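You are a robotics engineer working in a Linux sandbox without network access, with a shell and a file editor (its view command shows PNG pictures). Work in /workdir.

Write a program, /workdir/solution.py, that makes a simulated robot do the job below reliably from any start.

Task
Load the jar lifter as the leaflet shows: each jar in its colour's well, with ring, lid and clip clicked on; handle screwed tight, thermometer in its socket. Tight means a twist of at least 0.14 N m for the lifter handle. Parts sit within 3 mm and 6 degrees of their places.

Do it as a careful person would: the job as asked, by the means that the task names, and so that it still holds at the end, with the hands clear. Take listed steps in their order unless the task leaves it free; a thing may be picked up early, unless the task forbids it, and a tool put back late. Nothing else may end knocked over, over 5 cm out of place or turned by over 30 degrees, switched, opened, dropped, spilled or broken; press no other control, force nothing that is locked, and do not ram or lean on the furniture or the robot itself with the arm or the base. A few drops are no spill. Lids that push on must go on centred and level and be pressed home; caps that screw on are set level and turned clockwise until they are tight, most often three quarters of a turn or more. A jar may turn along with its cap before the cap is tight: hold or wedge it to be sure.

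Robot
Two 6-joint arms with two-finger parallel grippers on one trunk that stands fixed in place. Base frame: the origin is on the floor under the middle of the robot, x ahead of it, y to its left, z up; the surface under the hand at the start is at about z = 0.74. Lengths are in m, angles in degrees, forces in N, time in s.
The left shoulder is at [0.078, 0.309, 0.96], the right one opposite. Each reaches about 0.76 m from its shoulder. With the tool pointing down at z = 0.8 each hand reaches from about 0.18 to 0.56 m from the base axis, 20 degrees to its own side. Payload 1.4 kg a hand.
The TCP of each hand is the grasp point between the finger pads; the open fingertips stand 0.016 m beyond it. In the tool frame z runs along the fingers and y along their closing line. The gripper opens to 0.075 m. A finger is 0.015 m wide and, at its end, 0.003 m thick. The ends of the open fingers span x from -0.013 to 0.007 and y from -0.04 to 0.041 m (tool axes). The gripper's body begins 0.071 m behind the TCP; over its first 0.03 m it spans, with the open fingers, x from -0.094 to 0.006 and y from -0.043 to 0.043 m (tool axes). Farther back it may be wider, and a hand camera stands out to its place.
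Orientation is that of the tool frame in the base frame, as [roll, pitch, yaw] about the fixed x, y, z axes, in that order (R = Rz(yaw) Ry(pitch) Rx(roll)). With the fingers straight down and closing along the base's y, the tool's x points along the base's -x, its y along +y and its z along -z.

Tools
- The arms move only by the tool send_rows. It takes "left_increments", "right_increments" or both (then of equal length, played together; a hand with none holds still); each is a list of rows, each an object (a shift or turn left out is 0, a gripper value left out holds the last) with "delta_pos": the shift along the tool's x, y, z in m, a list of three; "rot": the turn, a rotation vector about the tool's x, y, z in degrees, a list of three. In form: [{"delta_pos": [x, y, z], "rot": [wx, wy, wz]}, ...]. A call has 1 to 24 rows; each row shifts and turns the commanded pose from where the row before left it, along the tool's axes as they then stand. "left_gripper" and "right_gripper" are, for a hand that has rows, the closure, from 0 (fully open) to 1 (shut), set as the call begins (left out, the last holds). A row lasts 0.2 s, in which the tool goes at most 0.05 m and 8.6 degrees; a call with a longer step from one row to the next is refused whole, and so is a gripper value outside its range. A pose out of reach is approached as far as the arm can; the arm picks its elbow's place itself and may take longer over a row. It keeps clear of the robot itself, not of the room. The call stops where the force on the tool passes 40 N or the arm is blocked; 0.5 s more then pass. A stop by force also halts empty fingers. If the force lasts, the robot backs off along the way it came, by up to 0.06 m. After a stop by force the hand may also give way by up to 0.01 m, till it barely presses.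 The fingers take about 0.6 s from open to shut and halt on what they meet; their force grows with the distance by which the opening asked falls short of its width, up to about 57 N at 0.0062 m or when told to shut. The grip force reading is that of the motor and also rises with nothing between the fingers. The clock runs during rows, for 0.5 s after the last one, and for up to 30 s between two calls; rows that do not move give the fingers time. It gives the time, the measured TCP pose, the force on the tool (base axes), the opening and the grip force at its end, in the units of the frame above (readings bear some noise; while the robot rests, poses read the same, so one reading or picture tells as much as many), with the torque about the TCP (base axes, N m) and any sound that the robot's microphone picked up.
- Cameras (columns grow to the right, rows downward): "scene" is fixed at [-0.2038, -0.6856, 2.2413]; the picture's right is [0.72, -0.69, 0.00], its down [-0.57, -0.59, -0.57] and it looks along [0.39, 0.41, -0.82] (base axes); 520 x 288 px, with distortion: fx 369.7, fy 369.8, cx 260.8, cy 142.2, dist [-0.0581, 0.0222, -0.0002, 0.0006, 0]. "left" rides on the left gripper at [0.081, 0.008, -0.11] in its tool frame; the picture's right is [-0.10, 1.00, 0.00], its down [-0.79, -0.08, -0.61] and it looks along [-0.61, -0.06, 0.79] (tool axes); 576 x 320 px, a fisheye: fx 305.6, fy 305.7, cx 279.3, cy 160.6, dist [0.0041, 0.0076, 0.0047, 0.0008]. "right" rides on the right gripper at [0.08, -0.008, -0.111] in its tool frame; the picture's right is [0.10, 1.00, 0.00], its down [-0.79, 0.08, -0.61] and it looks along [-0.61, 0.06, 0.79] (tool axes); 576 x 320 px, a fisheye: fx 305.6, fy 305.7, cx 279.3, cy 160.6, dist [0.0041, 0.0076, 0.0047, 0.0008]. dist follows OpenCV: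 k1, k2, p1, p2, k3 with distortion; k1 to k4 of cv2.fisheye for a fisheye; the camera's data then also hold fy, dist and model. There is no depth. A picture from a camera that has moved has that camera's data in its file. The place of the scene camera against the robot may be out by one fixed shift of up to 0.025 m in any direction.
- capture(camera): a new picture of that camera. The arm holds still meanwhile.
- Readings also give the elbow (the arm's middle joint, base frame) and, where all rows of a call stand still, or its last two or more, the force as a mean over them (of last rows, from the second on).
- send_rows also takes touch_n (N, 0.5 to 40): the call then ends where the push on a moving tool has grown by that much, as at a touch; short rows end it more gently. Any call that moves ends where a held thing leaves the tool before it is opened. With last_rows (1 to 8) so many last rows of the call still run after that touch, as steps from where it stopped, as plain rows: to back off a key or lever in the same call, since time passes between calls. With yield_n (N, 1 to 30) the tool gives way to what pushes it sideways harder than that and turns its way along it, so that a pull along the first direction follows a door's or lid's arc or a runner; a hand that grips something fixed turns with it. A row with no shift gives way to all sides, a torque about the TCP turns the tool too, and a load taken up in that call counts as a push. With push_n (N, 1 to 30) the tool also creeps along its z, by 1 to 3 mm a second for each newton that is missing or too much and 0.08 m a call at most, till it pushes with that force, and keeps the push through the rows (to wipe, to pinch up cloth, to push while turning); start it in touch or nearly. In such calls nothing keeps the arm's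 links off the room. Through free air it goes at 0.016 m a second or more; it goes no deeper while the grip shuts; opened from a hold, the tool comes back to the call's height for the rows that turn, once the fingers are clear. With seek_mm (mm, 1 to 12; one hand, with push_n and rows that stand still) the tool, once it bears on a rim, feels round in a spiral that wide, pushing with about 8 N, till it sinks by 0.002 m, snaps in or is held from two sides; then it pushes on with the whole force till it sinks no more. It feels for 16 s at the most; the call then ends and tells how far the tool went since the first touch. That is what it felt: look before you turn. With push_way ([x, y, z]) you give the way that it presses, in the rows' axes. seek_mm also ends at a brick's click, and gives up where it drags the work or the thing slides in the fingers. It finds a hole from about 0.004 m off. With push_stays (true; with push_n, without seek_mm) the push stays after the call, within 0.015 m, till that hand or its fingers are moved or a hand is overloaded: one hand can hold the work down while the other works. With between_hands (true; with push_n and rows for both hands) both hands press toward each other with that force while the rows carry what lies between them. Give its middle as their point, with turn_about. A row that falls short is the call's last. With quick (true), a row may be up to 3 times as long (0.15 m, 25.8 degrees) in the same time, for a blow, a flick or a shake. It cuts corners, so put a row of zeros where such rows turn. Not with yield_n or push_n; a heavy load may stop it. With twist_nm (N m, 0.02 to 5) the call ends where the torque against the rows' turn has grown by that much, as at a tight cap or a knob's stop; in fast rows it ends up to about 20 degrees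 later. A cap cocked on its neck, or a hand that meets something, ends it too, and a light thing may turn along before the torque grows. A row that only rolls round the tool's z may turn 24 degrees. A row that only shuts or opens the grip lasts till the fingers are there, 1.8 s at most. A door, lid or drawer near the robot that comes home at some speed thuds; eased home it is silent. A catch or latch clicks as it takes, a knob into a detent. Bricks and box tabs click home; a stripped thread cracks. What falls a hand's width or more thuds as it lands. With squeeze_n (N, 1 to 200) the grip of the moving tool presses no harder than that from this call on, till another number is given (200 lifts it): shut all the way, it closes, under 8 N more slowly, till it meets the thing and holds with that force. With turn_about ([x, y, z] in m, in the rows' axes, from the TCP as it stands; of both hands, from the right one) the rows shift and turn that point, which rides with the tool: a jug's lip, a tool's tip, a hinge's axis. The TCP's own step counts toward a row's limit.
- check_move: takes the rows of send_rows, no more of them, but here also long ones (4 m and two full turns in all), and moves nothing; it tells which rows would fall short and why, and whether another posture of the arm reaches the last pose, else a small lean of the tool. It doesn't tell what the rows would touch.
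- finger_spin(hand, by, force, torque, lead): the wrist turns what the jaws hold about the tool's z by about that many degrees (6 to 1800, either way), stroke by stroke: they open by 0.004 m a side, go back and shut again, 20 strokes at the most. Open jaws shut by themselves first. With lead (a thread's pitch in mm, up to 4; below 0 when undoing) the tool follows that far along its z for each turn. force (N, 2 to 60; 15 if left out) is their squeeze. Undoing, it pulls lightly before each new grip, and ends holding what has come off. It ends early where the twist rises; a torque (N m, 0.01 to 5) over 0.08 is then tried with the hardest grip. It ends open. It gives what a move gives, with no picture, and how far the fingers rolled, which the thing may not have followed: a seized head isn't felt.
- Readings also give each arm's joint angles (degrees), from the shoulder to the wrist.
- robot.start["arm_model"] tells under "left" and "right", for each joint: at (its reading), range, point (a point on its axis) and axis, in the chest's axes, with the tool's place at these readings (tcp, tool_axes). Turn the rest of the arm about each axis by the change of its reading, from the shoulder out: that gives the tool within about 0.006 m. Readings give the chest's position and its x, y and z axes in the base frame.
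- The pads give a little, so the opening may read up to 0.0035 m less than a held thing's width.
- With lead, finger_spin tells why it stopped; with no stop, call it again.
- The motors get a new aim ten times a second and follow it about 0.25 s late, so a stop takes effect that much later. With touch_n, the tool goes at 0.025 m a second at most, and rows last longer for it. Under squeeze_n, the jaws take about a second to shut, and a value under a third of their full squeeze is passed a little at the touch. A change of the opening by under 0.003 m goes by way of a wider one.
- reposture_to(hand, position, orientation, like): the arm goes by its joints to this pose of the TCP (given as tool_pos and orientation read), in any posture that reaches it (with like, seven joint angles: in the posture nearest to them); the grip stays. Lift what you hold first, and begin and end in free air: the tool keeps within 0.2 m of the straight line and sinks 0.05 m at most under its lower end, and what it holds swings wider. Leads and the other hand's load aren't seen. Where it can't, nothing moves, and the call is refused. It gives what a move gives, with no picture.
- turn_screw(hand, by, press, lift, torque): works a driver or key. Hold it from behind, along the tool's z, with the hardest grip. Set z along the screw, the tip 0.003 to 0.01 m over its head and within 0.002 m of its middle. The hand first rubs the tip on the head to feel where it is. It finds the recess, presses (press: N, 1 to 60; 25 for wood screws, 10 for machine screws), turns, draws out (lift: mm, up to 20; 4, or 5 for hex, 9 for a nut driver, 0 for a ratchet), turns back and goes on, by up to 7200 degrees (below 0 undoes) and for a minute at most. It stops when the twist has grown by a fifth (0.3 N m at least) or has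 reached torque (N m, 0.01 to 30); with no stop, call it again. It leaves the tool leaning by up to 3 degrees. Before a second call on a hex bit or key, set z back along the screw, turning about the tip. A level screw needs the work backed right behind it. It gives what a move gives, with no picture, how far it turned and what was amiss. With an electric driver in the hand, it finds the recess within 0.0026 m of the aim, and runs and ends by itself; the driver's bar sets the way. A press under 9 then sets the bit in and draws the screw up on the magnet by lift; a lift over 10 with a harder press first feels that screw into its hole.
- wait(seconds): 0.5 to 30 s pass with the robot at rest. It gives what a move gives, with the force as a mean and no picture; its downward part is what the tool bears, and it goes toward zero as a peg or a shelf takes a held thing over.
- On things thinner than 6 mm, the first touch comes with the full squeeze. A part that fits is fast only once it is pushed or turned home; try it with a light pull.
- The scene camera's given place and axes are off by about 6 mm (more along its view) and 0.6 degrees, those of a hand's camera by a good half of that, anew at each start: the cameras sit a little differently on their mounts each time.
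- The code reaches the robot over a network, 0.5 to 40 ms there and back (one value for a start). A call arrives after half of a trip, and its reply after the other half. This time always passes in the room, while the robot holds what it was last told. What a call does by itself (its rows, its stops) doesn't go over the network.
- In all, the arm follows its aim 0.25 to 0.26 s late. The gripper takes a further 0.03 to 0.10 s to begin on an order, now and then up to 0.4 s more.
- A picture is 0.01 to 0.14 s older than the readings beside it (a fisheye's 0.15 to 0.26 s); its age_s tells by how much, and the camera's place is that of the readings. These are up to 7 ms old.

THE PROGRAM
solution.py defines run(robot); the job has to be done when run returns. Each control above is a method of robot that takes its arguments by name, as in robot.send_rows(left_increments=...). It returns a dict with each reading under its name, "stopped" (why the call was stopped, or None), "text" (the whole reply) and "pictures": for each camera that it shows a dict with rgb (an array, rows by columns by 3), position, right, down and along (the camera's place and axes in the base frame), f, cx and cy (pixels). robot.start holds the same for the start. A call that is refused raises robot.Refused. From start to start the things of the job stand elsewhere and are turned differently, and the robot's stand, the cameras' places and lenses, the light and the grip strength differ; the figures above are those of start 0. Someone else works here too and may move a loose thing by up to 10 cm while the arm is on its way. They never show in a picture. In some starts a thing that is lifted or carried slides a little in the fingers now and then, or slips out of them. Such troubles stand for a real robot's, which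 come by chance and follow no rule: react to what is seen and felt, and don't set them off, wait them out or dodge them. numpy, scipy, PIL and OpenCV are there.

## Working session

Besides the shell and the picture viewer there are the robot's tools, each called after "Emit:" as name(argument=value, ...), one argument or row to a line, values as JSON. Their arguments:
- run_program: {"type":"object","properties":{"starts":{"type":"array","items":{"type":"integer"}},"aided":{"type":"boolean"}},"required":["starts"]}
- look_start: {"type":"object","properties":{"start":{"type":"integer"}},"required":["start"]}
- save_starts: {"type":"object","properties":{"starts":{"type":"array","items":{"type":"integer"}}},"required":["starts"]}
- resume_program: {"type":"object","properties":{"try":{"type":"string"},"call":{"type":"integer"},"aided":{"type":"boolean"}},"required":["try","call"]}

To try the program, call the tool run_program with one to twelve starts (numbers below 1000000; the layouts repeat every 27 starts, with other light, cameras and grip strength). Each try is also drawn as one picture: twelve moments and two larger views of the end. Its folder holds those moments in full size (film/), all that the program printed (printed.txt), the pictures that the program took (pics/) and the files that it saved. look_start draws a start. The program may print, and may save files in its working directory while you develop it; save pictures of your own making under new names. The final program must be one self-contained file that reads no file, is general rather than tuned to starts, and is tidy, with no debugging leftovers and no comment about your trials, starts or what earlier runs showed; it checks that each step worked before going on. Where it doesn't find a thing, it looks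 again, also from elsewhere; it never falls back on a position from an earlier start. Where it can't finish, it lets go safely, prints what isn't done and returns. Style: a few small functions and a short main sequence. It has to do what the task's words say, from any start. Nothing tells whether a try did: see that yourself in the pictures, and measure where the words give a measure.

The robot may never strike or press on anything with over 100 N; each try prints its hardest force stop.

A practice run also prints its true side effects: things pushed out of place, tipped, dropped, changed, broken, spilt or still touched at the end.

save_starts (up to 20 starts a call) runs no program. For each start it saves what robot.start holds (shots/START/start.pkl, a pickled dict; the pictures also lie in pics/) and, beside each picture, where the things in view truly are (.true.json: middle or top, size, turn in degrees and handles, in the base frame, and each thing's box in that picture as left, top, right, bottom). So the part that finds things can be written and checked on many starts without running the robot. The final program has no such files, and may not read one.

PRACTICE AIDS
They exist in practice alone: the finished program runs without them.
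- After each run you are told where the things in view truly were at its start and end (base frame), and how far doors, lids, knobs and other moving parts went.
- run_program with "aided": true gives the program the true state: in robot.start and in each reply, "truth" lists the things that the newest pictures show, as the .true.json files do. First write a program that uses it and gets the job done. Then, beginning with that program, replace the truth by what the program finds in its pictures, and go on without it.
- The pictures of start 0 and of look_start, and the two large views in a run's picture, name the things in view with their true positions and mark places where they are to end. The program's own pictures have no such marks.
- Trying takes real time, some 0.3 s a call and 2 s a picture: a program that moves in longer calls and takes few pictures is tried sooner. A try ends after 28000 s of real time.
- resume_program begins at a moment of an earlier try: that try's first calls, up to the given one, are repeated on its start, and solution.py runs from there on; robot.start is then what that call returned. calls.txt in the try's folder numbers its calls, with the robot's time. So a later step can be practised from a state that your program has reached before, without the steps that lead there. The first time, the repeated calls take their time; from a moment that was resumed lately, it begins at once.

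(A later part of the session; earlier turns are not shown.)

Emit:
run_program(
  starts=[132,133,135,137,139,141,144,147,152,154,156,157],
  aided=true,
)

```text
start 132: the program ran to its end; ended at 2404 s after 1209 calls; force stops 0; side effects: none; picture: runs/033_start132/film.png
truly, at the start (base frame, m): jar lifter middle [0.457, -0.011, 0.761], turned 93.0 degrees; bottled plum jar middle [0.306, 0.146, 0.781], turned -112.0 degrees; rubber ring middle [0.444, -0.223, 0.762], turned -88.0 degrees; bottling lid middle [0.458, -0.504, 0.747], turned 101.0 degrees; bottled apricot jar middle [0.429, 0.195, 0.781], turned 112.0 degrees; rubber ring middle [0.447, -0.309, 0.762], turned -88.0 degrees; bottling lid middle [0.269, -0.383, 0.747], turned 142.0 degrees; bottled gooseberry jar middle [0.571, 0.256, 0.781], turned -2.0 degrees; rubber ring middle [0.451, -0.395, 0.762], turned -88.0 degrees; bottling lid middle [0.577, -0.377, 0.747], turned -64.0 degrees; bottling thermometer middle [0.64, -0.14, 0.752], turned -143.0 degrees; spring clip middle [0.599, 0.126, 0.759], turned 165.0 degrees; spring clip middle [0.465, 0.403, 0.759], turned -107.0 degrees; spring clip middle [0.459, 0.306, 0.759], turned -26.0 degrees; lifter handle middle [0.711, -0.309, 0.752], turned -18.0 degrees; ring board middle [0.447, -0.309, 0.752], turned -88.0 degrees
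truly, at the end (base frame, m): jar lifter middle [0.353, -0.019, 0.761], turned 137.0 degrees; bottled plum jar middle [0.414, -0.033, 0.793], turned 17.0 degrees; rubber ring middle [0.31, -0.066, 0.826], turned -29.0 degrees; bottling lid middle [0.414, -0.034, 0.835], turned 161.0 degrees; bottled apricot jar middle [0.334, 0.041, 0.793], turned -88.0 degrees; rubber ring middle [0.334, 0.041, 0.826], turned -21.0 degrees; bottling lid middle [0.334, 0.041, 0.835], turned -9.0 degrees; bottled gooseberry jar middle [0.31, -0.065, 0.793], turned 157.0 degrees; rubber ring middle [0.414, -0.033, 0.826], turned -14.0 degrees; bottling lid middle [0.31, -0.066, 0.835], turned 49.0 degrees; bottling thermometer middle [0.406, 0.038, 0.815], turned 57.0 degrees; spring clip middle [0.31, -0.065, 0.839], turned 137.0 degrees; spring clip middle [0.334, 0.041, 0.839], turned -42.0 degrees; spring clip middle [0.414, -0.033, 0.839], turned -42.0 degrees; lifter handle middle [0.353, -0.019, 0.839], turned 116.0 degrees; ring board middle [0.445, -0.309, 0.752], turned -88.0 degrees
Setback: the thermometer slipped out
The lifter is loaded.

start 133: the program ran to its end; ended at 3062 s after 1435 calls; force stops 1, the hardest at 40 N; side effects: none; picture: runs/033_start133/film.png
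truly, at the start (base frame, m): jar lifter middle [0.465, -0.005, 0.761], turned 93.0 degrees; bottled plum jar middle [0.474, 0.334, 0.781], turned -103.0 degrees; rubber ring middle [0.485, -0.169, 0.762], turned -90.0 degrees; bottling lid middle [0.58, -0.288, 0.747], turned -167.0 degrees; bottled apricot jar middle [0.486, 0.208, 0.781], turned 7.0 degrees; rubber ring middle [0.485, -0.255, 0.762], turned -90.0 degrees; bottling lid middle [0.645, -0.046, 0.747], turned -25.0 degrees; bottled gooseberry jar middle [0.722, 0.253, 0.781], turned -79.0 degrees; rubber ring middle [0.485, -0.341, 0.762], turned -90.0 degrees; bottling lid middle [0.396, -0.32, 0.747], turned -47.0 degrees; bottling thermometer middle [0.77, -0.25, 0.752], turned 3.0 degrees; spring clip middle [0.577, 0.165, 0.759], turned 97.0 degrees; spring clip middle [0.657, 0.141, 0.759], turned 66.0 degrees; spring clip middle [0.561, 0.31, 0.759], turned -50.0 degrees; lifter handle middle [0.563, -0.355, 0.752], turned 25.0 degrees; ring board middle [0.485, -0.255, 0.752], turned -90.0 degrees
truly, at the end (base frame, m): jar lifter middle [0.346, 0.008, 0.761], turned 85.0 degrees; bottled plum jar middle [0.372, -0.049, 0.793], turned 165.0 degrees; bottling lid middle [0.381, 0.057, 0.835], turned -111.0 degrees; bottled apricot jar middle [0.381, 0.057, 0.793], turned -45.0 degrees; rubber ring middle [0.381, 0.058, 0.826], turned -23.0 degrees; bottling lid middle [0.284, 0.011, 0.835], turned 92.0 degrees; bottled gooseberry jar middle [0.284, 0.012, 0.793], turned -35.0 degrees; rubber ring middle [0.373, -0.049, 0.826], turned -42.0 degrees; bottling lid middle [0.372, -0.049, 0.835], turned -70.0 degrees; bottling thermometer middle [0.819, -0.232, 0.752], turned 156.0 degrees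; spring clip middle [0.381, 0.057, 0.839], turned 86.0 degrees; spring clip middle [0.284, 0.012, 0.839], turned -95.0 degrees; spring clip middle [0.372, -0.049, 0.839], turned -94.0 degrees; lifter handle middle [0.346, 0.008, 0.839], turned -131.0 degrees; ring board middle [0.483, -0.255, 0.752], turned -90.0 degrees
Setback: the apricot jar is not where it was
Setback: the fingers missed the thermometer
Setback: the right arm stopped in row 3 (right hand): the force on the tool passed its limit at 40 N (the readings are from after the stop); the commanded pose is now the measured one
Setback: the right arm stopped in row 9 (right hand): the arm was blocked; the commanded pose is now the measured one
Setback: the thermometer can't be drawn nearer
Setback: the thermometer can't be drawn nearer
Setback: the thermometer can't be drawn nearer
Setback: the thermometer can't be drawn nearer
Setback: the thermometer can't be drawn nearer
Setback: the thermometer can't be drawn nearer
Not done: thermometer on the lifter

start 135: the program ran to its end; ended at 2134 s after 1135 calls; force stops 0; side effects: none; picture: runs/033_start135/film.png
truly, at the start (base frame, m): jar lifter middle [0.397, 0.023, 0.761], turned 108.0 degrees; bottled plum jar middle [0.435, 0.221, 0.781], turned -18.0 degrees; rubber ring middle [0.435, -0.169, 0.762], turned -90.0 degrees; bottling lid middle [0.523, -0.2, 0.747], turned 44.0 degrees; bottled apricot jar middle [0.297, 0.327, 0.781], turned 28.0 degrees; rubber ring middle [0.435, -0.255, 0.762], turned -90.0 degrees; bottling lid middle [0.741, -0.249, 0.747], turned 124.0 degrees; bottled gooseberry jar middle [0.674, 0.255, 0.781], turned -72.0 degrees; rubber ring middle [0.435, -0.341, 0.762], turned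 -90.0 degrees; bottling lid middle [0.52, -0.384, 0.747], turned 87.0 degrees; bottling thermometer middle [0.33, -0.232, 0.752], turned -145.0 degrees; spring clip middle [0.572, 0.081, 0.759], turned 16.0 degrees; spring clip middle [0.484, 0.316, 0.759], turned 126.0 degrees; spring clip middle [0.585, 0.207, 0.759], turned -108.0 degrees; lifter handle middle [0.606, -0.083, 0.752], turned -94.0 degrees; ring board middle [0.435, -0.255, 0.752], turned -90.0 degrees
truly, at the end (base frame, m): jar lifter middle [0.338, 0.01, 0.761], turned 93.0 degrees; bottled plum jar middle [0.372, -0.042, 0.793], turned -41.0 degrees; rubber ring middle [0.277, 0.006, 0.826], turned 44.0 degrees; bottling lid middle [0.367, 0.063, 0.835], turned 127.0 degrees; bottled apricot jar middle [0.367, 0.064, 0.793], turned 102.0 degrees; rubber ring middle [0.367, 0.064, 0.826], turned -57.0 degrees; bottling lid middle [0.277, 0.007, 0.835], turned -76.0 degrees; bottled gooseberry jar middle [0.277, 0.006, 0.793], turned -94.0 degrees; rubber ring middle [0.372, -0.042, 0.826], turned -54.0 degrees; bottling lid middle [0.372, -0.042, 0.835], turned -41.0 degrees; bottling thermometer middle [0.416, 0.012, 0.815], turned 168.0 degrees; spring clip middle [0.367, 0.064, 0.839], turned -89.0 degrees; spring clip middle [0.372, -0.042, 0.839], turned 94.0 degrees; spring clip middle [0.277, 0.006, 0.839], turned 94.0 degrees; lifter handle middle [0.338, 0.01, 0.839], turned -135.0 degrees; ring board middle [0.433, -0.256, 0.752], turned -90.0 degrees
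The lifter is loaded.

start 137: the program ran to its end; ended at 2133 s after 1116 calls; force stops 0; side effects: none; picture: runs/033_start137/film.png
truly, at the start (base frame, m): jar lifter middle [0.453, 0.019, 0.761], turned -88.0 degrees; bottled plum jar middle [0.342, 0.225, 0.781], turned 174.0 degrees; rubber ring middle [0.458, -0.142, 0.762], turned -91.0 degrees; bottling lid middle [0.571, -0.442, 0.747], turned -5.0 degrees; bottled apricot jar middle [0.635, 0.275, 0.781], turned -125.0 degrees; rubber ring middle [0.456, -0.228, 0.762], turned -91.0 degrees; bottling lid middle [0.612, -0.365, 0.747], turned -93.0 degrees; bottled gooseberry jar middle [0.463, 0.285, 0.781], turned -17.0 degrees; rubber ring middle [0.454, -0.314, 0.762], turned -91.0 degrees; bottling lid middle [0.541, -0.262, 0.747], turned 87.0 degrees; bottling thermometer middle [0.65, -0.059, 0.752], turned -149.0 degrees; spring clip middle [0.339, -0.175, 0.759], turned 78.0 degrees; spring clip middle [0.45, 0.19, 0.759], turned 107.0 degrees; spring clip middle [0.622, 0.143, 0.759], turned -8.0 degrees; lifter handle middle [0.7, -0.271, 0.752], turned -179.0 degrees; ring board middle [0.456, -0.228, 0.752], turned -91.0 degrees
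truly, at the end (base frame, m): jar lifter middle [0.314, -0.001, 0.761], turned -87.0 degrees; bottled plum jar middle [0.279, 0.051, 0.793], turned -37.0 degrees; rubber ring middle [0.279, 0.051, 0.826], turned -27.0 degrees; bottling lid middle [0.285, -0.055, 0.835], turned 71.0 degrees; bottled apricot jar middle [0.285, -0.055, 0.793], turned 9.0 degrees; rubber ring middle [0.286, -0.055, 0.826], turned -70.0 degrees; bottling lid middle [0.279, 0.052, 0.835], turned 44.0 degrees; bottled gooseberry jar middle [0.377, 0.002, 0.793], turned 130.0 degrees; rubber ring middle [0.377, 0.003, 0.826], turned -67.0 degrees; bottling lid middle [0.377, 0.003, 0.835], turned 79.0 degrees; bottling thermometer middle [0.236, -0.005, 0.815], turned -138.0 degrees; spring clip middle [0.285, -0.055, 0.839], turned 93.0 degrees; spring clip middle [0.377, 0.002, 0.839], turned 92.0 degrees; spring clip middle [0.279, 0.051, 0.839], turned -86.0 degrees; lifter handle middle [0.314, -0.001, 0.839], turned -97.0 degrees
The lifter is loaded.

start 139: the program ran to its end; ended at 2160 s after 1097 calls; force stops 0; side effects: none; picture: runs/033_start139/film.png
truly, at the start (base frame, m): jar lifter middle [0.447, 0.141, 0.761], turned -95.0 degrees; bottled plum jar middle [0.633, 0.336, 0.781], turned -70.0 degrees; rubber ring middle [0.515, -0.046, 0.762], turned -87.0 degrees; bottling lid middle [0.608, 0.052, 0.747], turned -32.0 degrees; bottled apricot jar middle [0.505, 0.324, 0.781], turned 27.0 degrees; rubber ring middle [0.52, -0.132, 0.762], turned -87.0 degrees; bottling lid middle [0.295, -0.086, 0.747], turned 13.0 degrees; bottled gooseberry jar middle [0.382, 0.298, 0.781], turned -80.0 degrees; rubber ring middle [0.525, -0.218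, 0.762], turned -87.0 degrees; bottling lid middle [0.421, -0.341, 0.747], turned -169.0 degrees; bottling thermometer middle [0.705, -0.18, 0.752], turned 124.0 degrees; spring clip middle [0.433, 0.409, 0.759], turned 29.0 degrees; spring clip middle [0.288, 0.389, 0.759], turned 103.0 degrees; spring clip middle [0.571, 0.503, 0.759], turned -97.0 degrees; lifter handle middle [0.629, 0.2, 0.752], turned -153.0 degrees; ring board middle [0.52, -0.132, 0.752], turned -87.0 degrees
truly, at the end (base frame, m): jar lifter middle [0.359, 0.053, 0.761], turned -84.0 degrees; bottled plum jar middle [0.324, 0.102, 0.793], turned -116.0 degrees; rubber ring middle [0.334, -0.003, 0.826], turned -58.0 degrees; bottling lid middle [0.333, -0.003, 0.835], turned 47.0 degrees; bottled apricot jar middle [0.333, -0.003, 0.793], turned -139.0 degrees; rubber ring middle [0.324, 0.102, 0.826], turned -48.0 degrees; bottling lid middle [0.42, 0.059, 0.835], turned 126.0 degrees; bottled gooseberry jar middle [0.42, 0.059, 0.793], turned -42.0 degrees; rubber ring middle [0.42, 0.058, 0.826], turned -78.0 degrees; bottling lid middle [0.323, 0.102, 0.835], turned 53.0 degrees; bottling thermometer middle [0.282, 0.044, 0.815], turned 46.0 degrees; spring clip middle [0.42, 0.059, 0.839], turned -84.0 degrees; spring clip middle [0.333, -0.003, 0.839], turned -84.0 degrees; spring clip middle [0.324, 0.102, 0.839], turned 96.0 degrees; lifter handle middle [0.359, 0.053, 0.839], turned -163.0 degrees
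The lifter is loaded.

start 141: the program ran to its end; ended at 2431 s after 1212 calls; force stops 0; side effects: none; picture: runs/033_start141/film.png
truly, at the start (base frame, m): jar lifter middle [0.423, -0.034, 0.761], turned -88.0 degrees; bottled plum jar middle [0.376, 0.125, 0.781], turned -36.0 degrees; rubber ring middle [0.427, -0.2, 0.762], turned -92.0 degrees; bottling lid middle [0.527, -0.198, 0.747], turned -107.0 degrees; bottled apricot jar middle [0.511, 0.147, 0.781], turned -52.0 degrees; rubber ring middle [0.424, -0.286, 0.762], turned -92.0 degrees; bottling lid middle [0.243, -0.318, 0.747], turned 72.0 degrees; bottled gooseberry jar middle [0.305, 0.263, 0.781], turned 20.0 degrees; rubber ring middle [0.421, -0.372, 0.762], turned -92.0 degrees; bottling lid middle [0.584, -0.356, 0.747], turned -51.0 degrees; bottling thermometer middle [0.274, -0.31, 0.752], turned -9.0 degrees; spring clip middle [0.598, 0.064, 0.759], turned -66.0 degrees; spring clip middle [0.556, 0.23, 0.759], turned -173.0 degrees; spring clip middle [0.617, 0.302, 0.759], turned 67.0 degrees; lifter handle middle [0.68, -0.192, 0.752], turned -1.0 degrees; ring board middle [0.424, -0.286, 0.752], turned -92.0 degrees
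truly, at the end (base frame, m): jar lifter middle [0.326, -0.031, 0.761], turned -104.0 degrees; bottled plum jar middle [0.309, 0.027, 0.793], turned 134.0 degrees; rubber ring middle [0.309, 0.027, 0.826], turned 110.0 degrees; bottling lid middle [0.388, -0.045, 0.835], turned -103.0 degrees; bottled apricot jar middle [0.282, -0.076, 0.793], turned 130.0 degrees; bottling lid middle [0.308, 0.028, 0.835], turned -71.0 degrees; bottled gooseberry jar middle [0.387, -0.045, 0.793], turned 85.0 degrees; bottling lid middle [0.282, -0.075, 0.835], turned -23.0 degrees; bottling thermometer middle [0.251, -0.013, 0.815], turned 114.0 degrees; spring clip middle [0.309, 0.027, 0.839], turned -103.0 degrees; spring clip middle [0.387, -0.045, 0.839], turned -104.0 degrees; spring clip middle [0.282, -0.076, 0.839], turned -104.0 degrees; lifter handle middle [0.326, -0.031, 0.839], turned 122.0 degrees; ring board middle [0.423, -0.286, 0.752], turned -92.0 degrees
Setback: the fingers missed the lid
The lifter is loaded.

start 144: the program ran to its end; ended at 3418 s after 1540 calls; force stops 0; side effects: none; picture: runs/033_start144/film.png
truly, at the start (base frame, m): jar lifter middle [0.445, 0.046, 0.761], turned -92.0 degrees; bottled plum jar middle [0.369, 0.21, 0.781], turned 85.0 degrees; rubber ring middle [0.338, -0.137, 0.762], turned -94.0 degrees; bottling lid middle [0.453, -0.145, 0.747], turned -99.0 degrees; bottled apricot jar middle [0.576, 0.236, 0.781], turned -143.0 degrees; rubber ring middle [0.332, -0.222, 0.762], turned -94.0 degrees; bottling lid middle [0.647, 0.123, 0.747], turned 143.0 degrees; bottled gooseberry jar middle [0.525, 0.394, 0.781], turned -105.0 degrees; rubber ring middle [0.326, -0.308, 0.762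], turned -94.0 degrees; bottling lid middle [0.457, -0.337, 0.747], turned 119.0 degrees; bottling thermometer middle [0.788, -0.135, 0.752], turned -36.0 degrees; spring clip middle [0.409, 0.386, 0.759], turned -23.0 degrees; spring clip middle [0.472, 0.21, 0.759], turned -97.0 degrees; spring clip middle [0.627, 0.34, 0.759], turned 99.0 degrees; lifter handle middle [0.355, -0.383, 0.756], turned 50.0 degrees; ring board middle [0.332, -0.222, 0.752], turned -94.0 degrees
truly, at the end (base frame, m): jar lifter middle [0.345, 0.028, 0.761], turned -90.0 degrees; bottled plum jar middle [0.314, 0.08, 0.793], turned -128.0 degrees; rubber ring middle [0.316, -0.026, 0.826], turned -155.0 degrees; bottling lid middle [0.315, 0.08, 0.835], turned 40.0 degrees; bottled apricot jar middle [0.315, -0.026, 0.793], turned -100.0 degrees; rubber ring middle [0.407, 0.027, 0.826], turned -110.0 degrees; bottling lid middle [0.316, -0.026, 0.835], turned -32.0 degrees; bottled gooseberry jar middle [0.407, 0.026, 0.793], turned 20.0 degrees; rubber ring middle [0.314, 0.08, 0.826], turned 76.0 degrees; bottling lid middle [0.408, 0.026, 0.835], turned 138.0 degrees; bottling thermometer middle [0.274, -0.002, 0.757], turned -9.0 degrees; spring clip middle [0.314, 0.08, 0.839], turned -90.0 degrees; spring clip middle [0.407, 0.026, 0.839], turned -91.0 degrees; spring clip middle [0.315, -0.026, 0.839], turned -90.0 degrees; lifter handle middle [0.345, 0.028, 0.839], turned 180.0 degrees; ring board middle [0.332, -0.223, 0.752], turned -94.0 degrees
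Setback: the thermometer doesn't sit right
Setback: the thermometer is not where it was
Setback: the thermometer can't be drawn nearer
Setback: the thermometer can't be drawn nearer
Setback: the thermometer can't be drawn nearer
Setback: the thermometer can't be drawn nearer
Setback: the thermometer can't be drawn nearer
Setback: the thermometer can't be drawn nearer
Setback: the thermometer can't be drawn nearer
Not done: thermometer on the lifter

start 147: the program ran to its end; ended at 2308 s after 1171 calls; force stops 0; side effects: none; picture: runs/033_start147/film.png
truly, at the start (base frame, m): jar lifter middle [0.447, -0.091, 0.761], turned -94.0 degrees; bottled plum jar middle [0.42, 0.188, 0.781], turned 82.0 degrees; rubber ring middle [0.471, -0.267, 0.762], turned -98.0 degrees; bottling lid middle [0.286, -0.506, 0.747], turned 78.0 degrees; bottled apricot jar middle [0.601, -0.082, 0.781], turned -179.0 degrees; rubber ring middle [0.459, -0.352, 0.762], turned -98.0 degrees; bottling lid middle [0.717, -0.331, 0.747], turned -137.0 degrees; bottled gooseberry jar middle [0.59, 0.356, 0.781], turned 143.0 degrees; rubber ring middle [0.447, -0.437, 0.762], turned -98.0 degrees; bottling lid middle [0.576, -0.556, 0.747], turned -77.0 degrees; bottling thermometer middle [0.505, -0.569, 0.759], turned -83.0 degrees; spring clip middle [0.595, 0.083, 0.759], turned 143.0 degrees; spring clip middle [0.427, 0.088, 0.759], turned 40.0 degrees; spring clip middle [0.496, 0.28, 0.759], turned 177.0 degrees; lifter handle middle [0.586, -0.481, 0.752], turned -143.0 degrees; ring board middle [0.459, -0.352, 0.752], turned -98.0 degrees
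truly, at the end (base frame, m): jar lifter middle [0.32, -0.027, 0.761], turned -100.0 degrees; bottled plum jar middle [0.297, 0.03, 0.793], turned 82.0 degrees; bottling lid middle [0.381, -0.039, 0.835], turned 117.0 degrees; bottled apricot jar middle [0.28, -0.074, 0.793], turned -135.0 degrees; rubber ring middle [0.297, 0.03, 0.826], turned -85.0 degrees; bottling lid middle [0.297, 0.03, 0.835], turned -9.0 degrees; bottled gooseberry jar middle [0.381, -0.038, 0.793], turned 66.0 degrees; rubber ring middle [0.381, -0.038, 0.826], turned -47.0 degrees; bottling lid middle [0.279, -0.073, 0.835], turned 15.0 degrees; bottling thermometer middle [0.243, -0.014, 0.815], turned 22.0 degrees; spring clip middle [0.28, -0.074, 0.839], turned 81.0 degrees; spring clip middle [0.381, -0.038, 0.839], turned 78.0 degrees; spring clip middle [0.297, 0.03, 0.839], turned 81.0 degrees; lifter handle middle [0.32, -0.027, 0.839], turned 168.0 degrees; ring board middle [0.458, -0.352, 0.752], turned -98.0 degrees
Setback: the left arm finds no free way
The lifter is loaded.

start 152: the program ran to its end; ended at 4173 s after 1800 calls; force stops 0; side effects: none; picture: runs/033_start152/film.png
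truly, at the start (base frame, m): jar lifter middle [0.46, -0.1, 0.761], turned -90.0 degrees; bottled plum jar middle [0.263, -0.036, 0.781], turned -88.0 degrees; rubber ring middle [0.419, -0.317, 0.762], turned -90.0 degrees; bottling lid middle [0.516, -0.253, 0.747], turned -97.0 degrees; bottled apricot jar middle [0.452, 0.306, 0.781], turned 42.0 degrees; rubber ring middle [0.419, -0.403, 0.762], turned -90.0 degrees; bottling lid middle [0.515, -0.392, 0.747], turned 73.0 degrees; bottled gooseberry jar middle [0.369, 0.173, 0.781], turned -118.0 degrees; rubber ring middle [0.42, -0.489, 0.762], turned -90.0 degrees; bottling lid middle [0.804, -0.314, 0.747], turned 81.0 degrees; bottling thermometer middle [0.664, -0.218, 0.752], turned -114.0 degrees; spring clip middle [0.525, 0.197, 0.759], turned 19.0 degrees; spring clip middle [0.622, 0.027, 0.759], turned -91.0 degrees; spring clip middle [0.53, 0.071, 0.759], turned -25.0 degrees; lifter handle middle [0.628, -0.157, 0.752], turned 109.0 degrees; ring board middle [0.419, -0.403, 0.752], turned -90.0 degrees
truly, at the end (base frame, m): jar lifter middle [0.392, -0.011, 0.761], turned -115.0 degrees; bottled plum jar middle [0.386, 0.05, 0.793], turned -26.0 degrees; rubber ring middle [0.449, -0.036, 0.826], turned -141.0 degrees; bottling lid middle [0.386, 0.051, 0.835], turned -21.0 degrees; bottled apricot jar middle [0.342, -0.046, 0.793], turned 28.0 degrees; rubber ring middle [0.386, 0.05, 0.826], turned 1.0 degrees; bottling lid middle [0.449, -0.036, 0.835], turned 53.0 degrees; bottled gooseberry jar middle [0.449, -0.037, 0.793], turned -50.0 degrees; rubber ring middle [0.342, -0.045, 0.826], turned -23.0 degrees; bottling lid middle [0.341, -0.045, 0.835], turned -11.0 degrees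; bottling thermometer middle [0.242, -0.027, 0.803], turned 7.0 degrees; spring clip middle [0.449, -0.037, 0.839], turned 64.0 degrees; spring clip middle [0.342, -0.046, 0.839], turned -114.0 degrees; spring clip middle [0.386, 0.05, 0.839], turned -114.0 degrees; lifter handle middle [0.392, -0.011, 0.839], turned 100.0 degrees; drilled block middle [0.604, -0.299, 0.759], turned -94.0 degrees
Setback: the thermometer doesn't sit right
Setback: the thermometer is not where it was
Setback: no thermometer is to be seen
Setback: no thermometer is to be seen
Setback: no thermometer is to be seen
RuntimeError('cap')

start 154: the program ran to its end; ended at 2627 s after 1287 calls; force stops 0; side effects: none; picture: runs/033_start154/film.png
truly, at the start (base frame, m): jar lifter middle [0.397, -0.071, 0.761], turned 120.0 degrees; bottled plum jar middle [0.455, 0.338, 0.781], turned 86.0 degrees; rubber ring middle [0.409, -0.288, 0.762], turned -86.0 degrees; bottling lid middle [0.65, -0.425, 0.747], turned 177.0 degrees; bottled apricot jar middle [0.625, -0.045, 0.781], turned -42.0 degrees; rubber ring middle [0.415, -0.374, 0.762], turned -86.0 degrees; bottling lid middle [0.529, -0.324, 0.747], turned 17.0 degrees; bottled gooseberry jar middle [0.241, 0.129, 0.781], turned -174.0 degrees; rubber ring middle [0.421, -0.46, 0.762], turned -86.0 degrees; bottling lid middle [0.531, -0.5, 0.747], turned 149.0 degrees; bottling thermometer middle [0.272, -0.417, 0.752], turned -46.0 degrees; spring clip middle [0.56, 0.183, 0.759], turned -5.0 degrees; spring clip middle [0.36, 0.102, 0.759], turned 31.0 degrees; spring clip middle [0.352, 0.181, 0.759], turned 37.0 degrees; lifter handle middle [0.699, -0.269, 0.752], turned 11.0 degrees;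 ring board middle [0.415, -0.374, 0.752], turned -86.0 degrees
truly, at the end (base frame, m): jar lifter middle [0.35, -0.05, 0.761], turned 151.0 degrees; bottled plum jar middle [0.413, -0.05, 0.793], turned -113.0 degrees; rubber ring middle [0.318, 0.003, 0.826], turned 34.0 degrees; bottling lid middle [0.32, -0.104, 0.835], turned -146.0 degrees; bottled apricot jar middle [0.318, 0.004, 0.793], turned -101.0 degrees; rubber ring middle [0.32, -0.104, 0.826], turned -174.0 degrees; bottling lid middle [0.319, 0.004, 0.835], turned 127.0 degrees; bottled gooseberry jar middle [0.32, -0.104, 0.793], turned -38.0 degrees; rubber ring middle [0.412, -0.05, 0.826], turned -32.0 degrees; bottling lid middle [0.413, -0.049, 0.835], turned -167.0 degrees; bottling thermometer middle [0.387, 0.018, 0.815], turned 80.0 degrees; spring clip middle [0.32, -0.104, 0.839], turned -28.0 degrees; spring clip middle [0.413, -0.05, 0.839], turned -30.0 degrees; spring clip middle [0.318, 0.004, 0.839], turned 151.0 degrees; lifter handle middle [0.35, -0.05, 0.839], turned 61.0 degrees; ring board middle [0.413, -0.374, 0.752], turned -86.0 degrees
Setback: the plum jar is not where it was
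Setback: the clip won't go into its seat
The lifter is loaded.

start 156: the program ran to its end; ended at 4176 s after 1800 calls; force stops 0; side effects: lifter meter on the floor; picture: runs/033_start156/film.png
truly, at the start (base frame, m): jar lifter middle [0.452, 0.002, 0.761], turned -88.0 degrees; bottled plum jar middle [0.24, 0.059, 0.781], turned -40.0 degrees; rubber ring middle [0.404, -0.166, 0.762], turned -90.0 degrees; bottling lid middle [0.777, -0.258, 0.747], turned -12.0 degrees; bottled apricot jar middle [0.216, 0.242, 0.781], turned -13.0 degrees; rubber ring middle [0.404, -0.252, 0.762], turned -90.0 degrees; bottling lid middle [0.648, -0.055, 0.747], turned -130.0 degrees; bottled gooseberry jar middle [0.578, 0.178, 0.781], turned -83.0 degrees; rubber ring middle [0.404, -0.338, 0.762], turned -90.0 degrees; bottling lid middle [0.495, -0.468, 0.747], turned -72.0 degrees; bottling thermometer middle [0.604, -0.33, 0.752], turned 57.0 degrees; spring clip middle [0.612, 0.067, 0.759], turned 128.0 degrees; spring clip middle [0.374, 0.458, 0.759], turned 148.0 degrees; spring clip middle [0.505, 0.315, 0.759], turned -146.0 degrees; lifter handle middle [0.549, -0.164, 0.752], turned 177.0 degrees; ring board middle [0.404, -0.252, 0.752], turned -90.0 degrees
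truly, at the end (base frame, m): jar lifter middle [0.371, -0.005, 0.761], turned -83.0 degrees; bottled plum jar middle [0.335, 0.044, 0.793], turned 88.0 degrees; rubber ring middle [0.335, 0.043, 0.826], turned 133.0 degrees; bottling lid middle [0.335, 0.043, 0.835], turned -98.0 degrees; bottled apricot jar middle [0.349, -0.062, 0.793], turned -173.0 degrees; rubber ring middle [0.349, -0.063, 0.826], turned -78.0 degrees; bottling lid middle [0.349, -0.063, 0.835], turned -105.0 degrees; bottled gooseberry jar middle [0.432, 0.003, 0.793], turned 99.0 degrees; rubber ring middle [0.433, 0.003, 0.826], turned -70.0 degrees; bottling lid middle [0.432, 0.002, 0.835], turned -28.0 degrees; spring clip middle [0.335, 0.044, 0.839], turned 97.0 degrees; spring clip middle [0.432, 0.003, 0.839], turned 96.0 degrees; spring clip middle [0.349, -0.062, 0.839], turned 97.0 degrees; lifter handle middle [0.371, -0.005, 0.839], turned -163.0 degrees; ring board middle [0.402, -0.253, 0.752], turned -90.0 degrees; drilled block middle [0.625, -0.2, 0.759], turned -90.0 degrees
Setback: the thermometer doesn't sit right
Setback: the thermometer is not where it was
Setback: no thermometer is to be seen
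Setback: no thermometer is to be seen
Setback: no thermometer is to be seen
Setback: no thermometer is to be seen
Setback: no thermometer is to be seen
Setback: no thermometer is to be seen
RuntimeError('cap')

start 157: the program ran to its end; ended at 2227 s after 1104 calls; force stops 0; side effects: none; picture: runs/033_start157/film.png
truly, at the start (base frame, m): jar lifter middle [0.455, 0.012, 0.761], turned -1.0 degrees; bottled plum jar middle [0.305, 0.336, 0.781], turned -176.0 degrees; rubber ring middle [0.331, -0.19, 0.762], turned -72.0 degrees; bottling lid middle [0.503, -0.202, 0.747], turned -22.0 degrees; bottled apricot jar middle [0.493, 0.32, 0.781], turned 119.0 degrees; rubber ring middle [0.357, -0.272, 0.762], turned -72.0 degrees; bottling lid middle [0.653, -0.029, 0.747], turned -175.0 degrees; bottled gooseberry jar middle [0.655, 0.072, 0.781], turned -8.0 degrees; rubber ring middle [0.384, -0.354, 0.762], turned -72.0 degrees; bottling lid middle [0.559, -0.338, 0.747], turned 29.0 degrees; bottling thermometer middle [0.767, -0.22, 0.752], turned -11.0 degrees; spring clip middle [0.43, 0.455, 0.759], turned -106.0 degrees; spring clip middle [0.646, 0.21, 0.759], turned 127.0 degrees; spring clip middle [0.57, 0.396, 0.759], turned 163.0 degrees; lifter handle middle [0.559, -0.127, 0.752], turned -76.0 degrees; ring board middle [0.357, -0.272, 0.752], turned -72.0 degrees
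truly, at the end (base frame, m): jar lifter middle [0.369, -0.007, 0.761], turned -11.0 degrees; bottled plum jar middle [0.311, -0.028, 0.793], turned 12.0 degrees; rubber ring middle [0.312, -0.028, 0.826], turned 80.0 degrees; bottling lid middle [0.418, -0.046, 0.835], turned 170.0 degrees; bottled apricot jar middle [0.417, -0.047, 0.793], turned 121.0 degrees; rubber ring middle [0.382, 0.054, 0.826], turned -13.0 degrees; bottling lid middle [0.311, -0.028, 0.835], turned -137.0 degrees; bottled gooseberry jar middle [0.382, 0.054, 0.793], turned -57.0 degrees; rubber ring middle [0.417, -0.047, 0.826], turned -59.0 degrees; bottling lid middle [0.382, 0.054, 0.835], turned 109.0 degrees; bottling thermometer middle [0.355, -0.084, 0.815], turned 77.0 degrees; spring clip middle [0.382, 0.054, 0.839], turned 170.0 degrees; spring clip middle [0.311, -0.028, 0.839], turned 168.0 degrees; spring clip middle [0.417, -0.047, 0.839], turned 169.0 degrees; lifter handle middle [0.369, -0.007, 0.839], turned -167.0 degrees; ring board middle [0.357, -0.271, 0.752], turned -72.0 degrees
Setback: the lifter is not where it was
The lifter is loaded.
```

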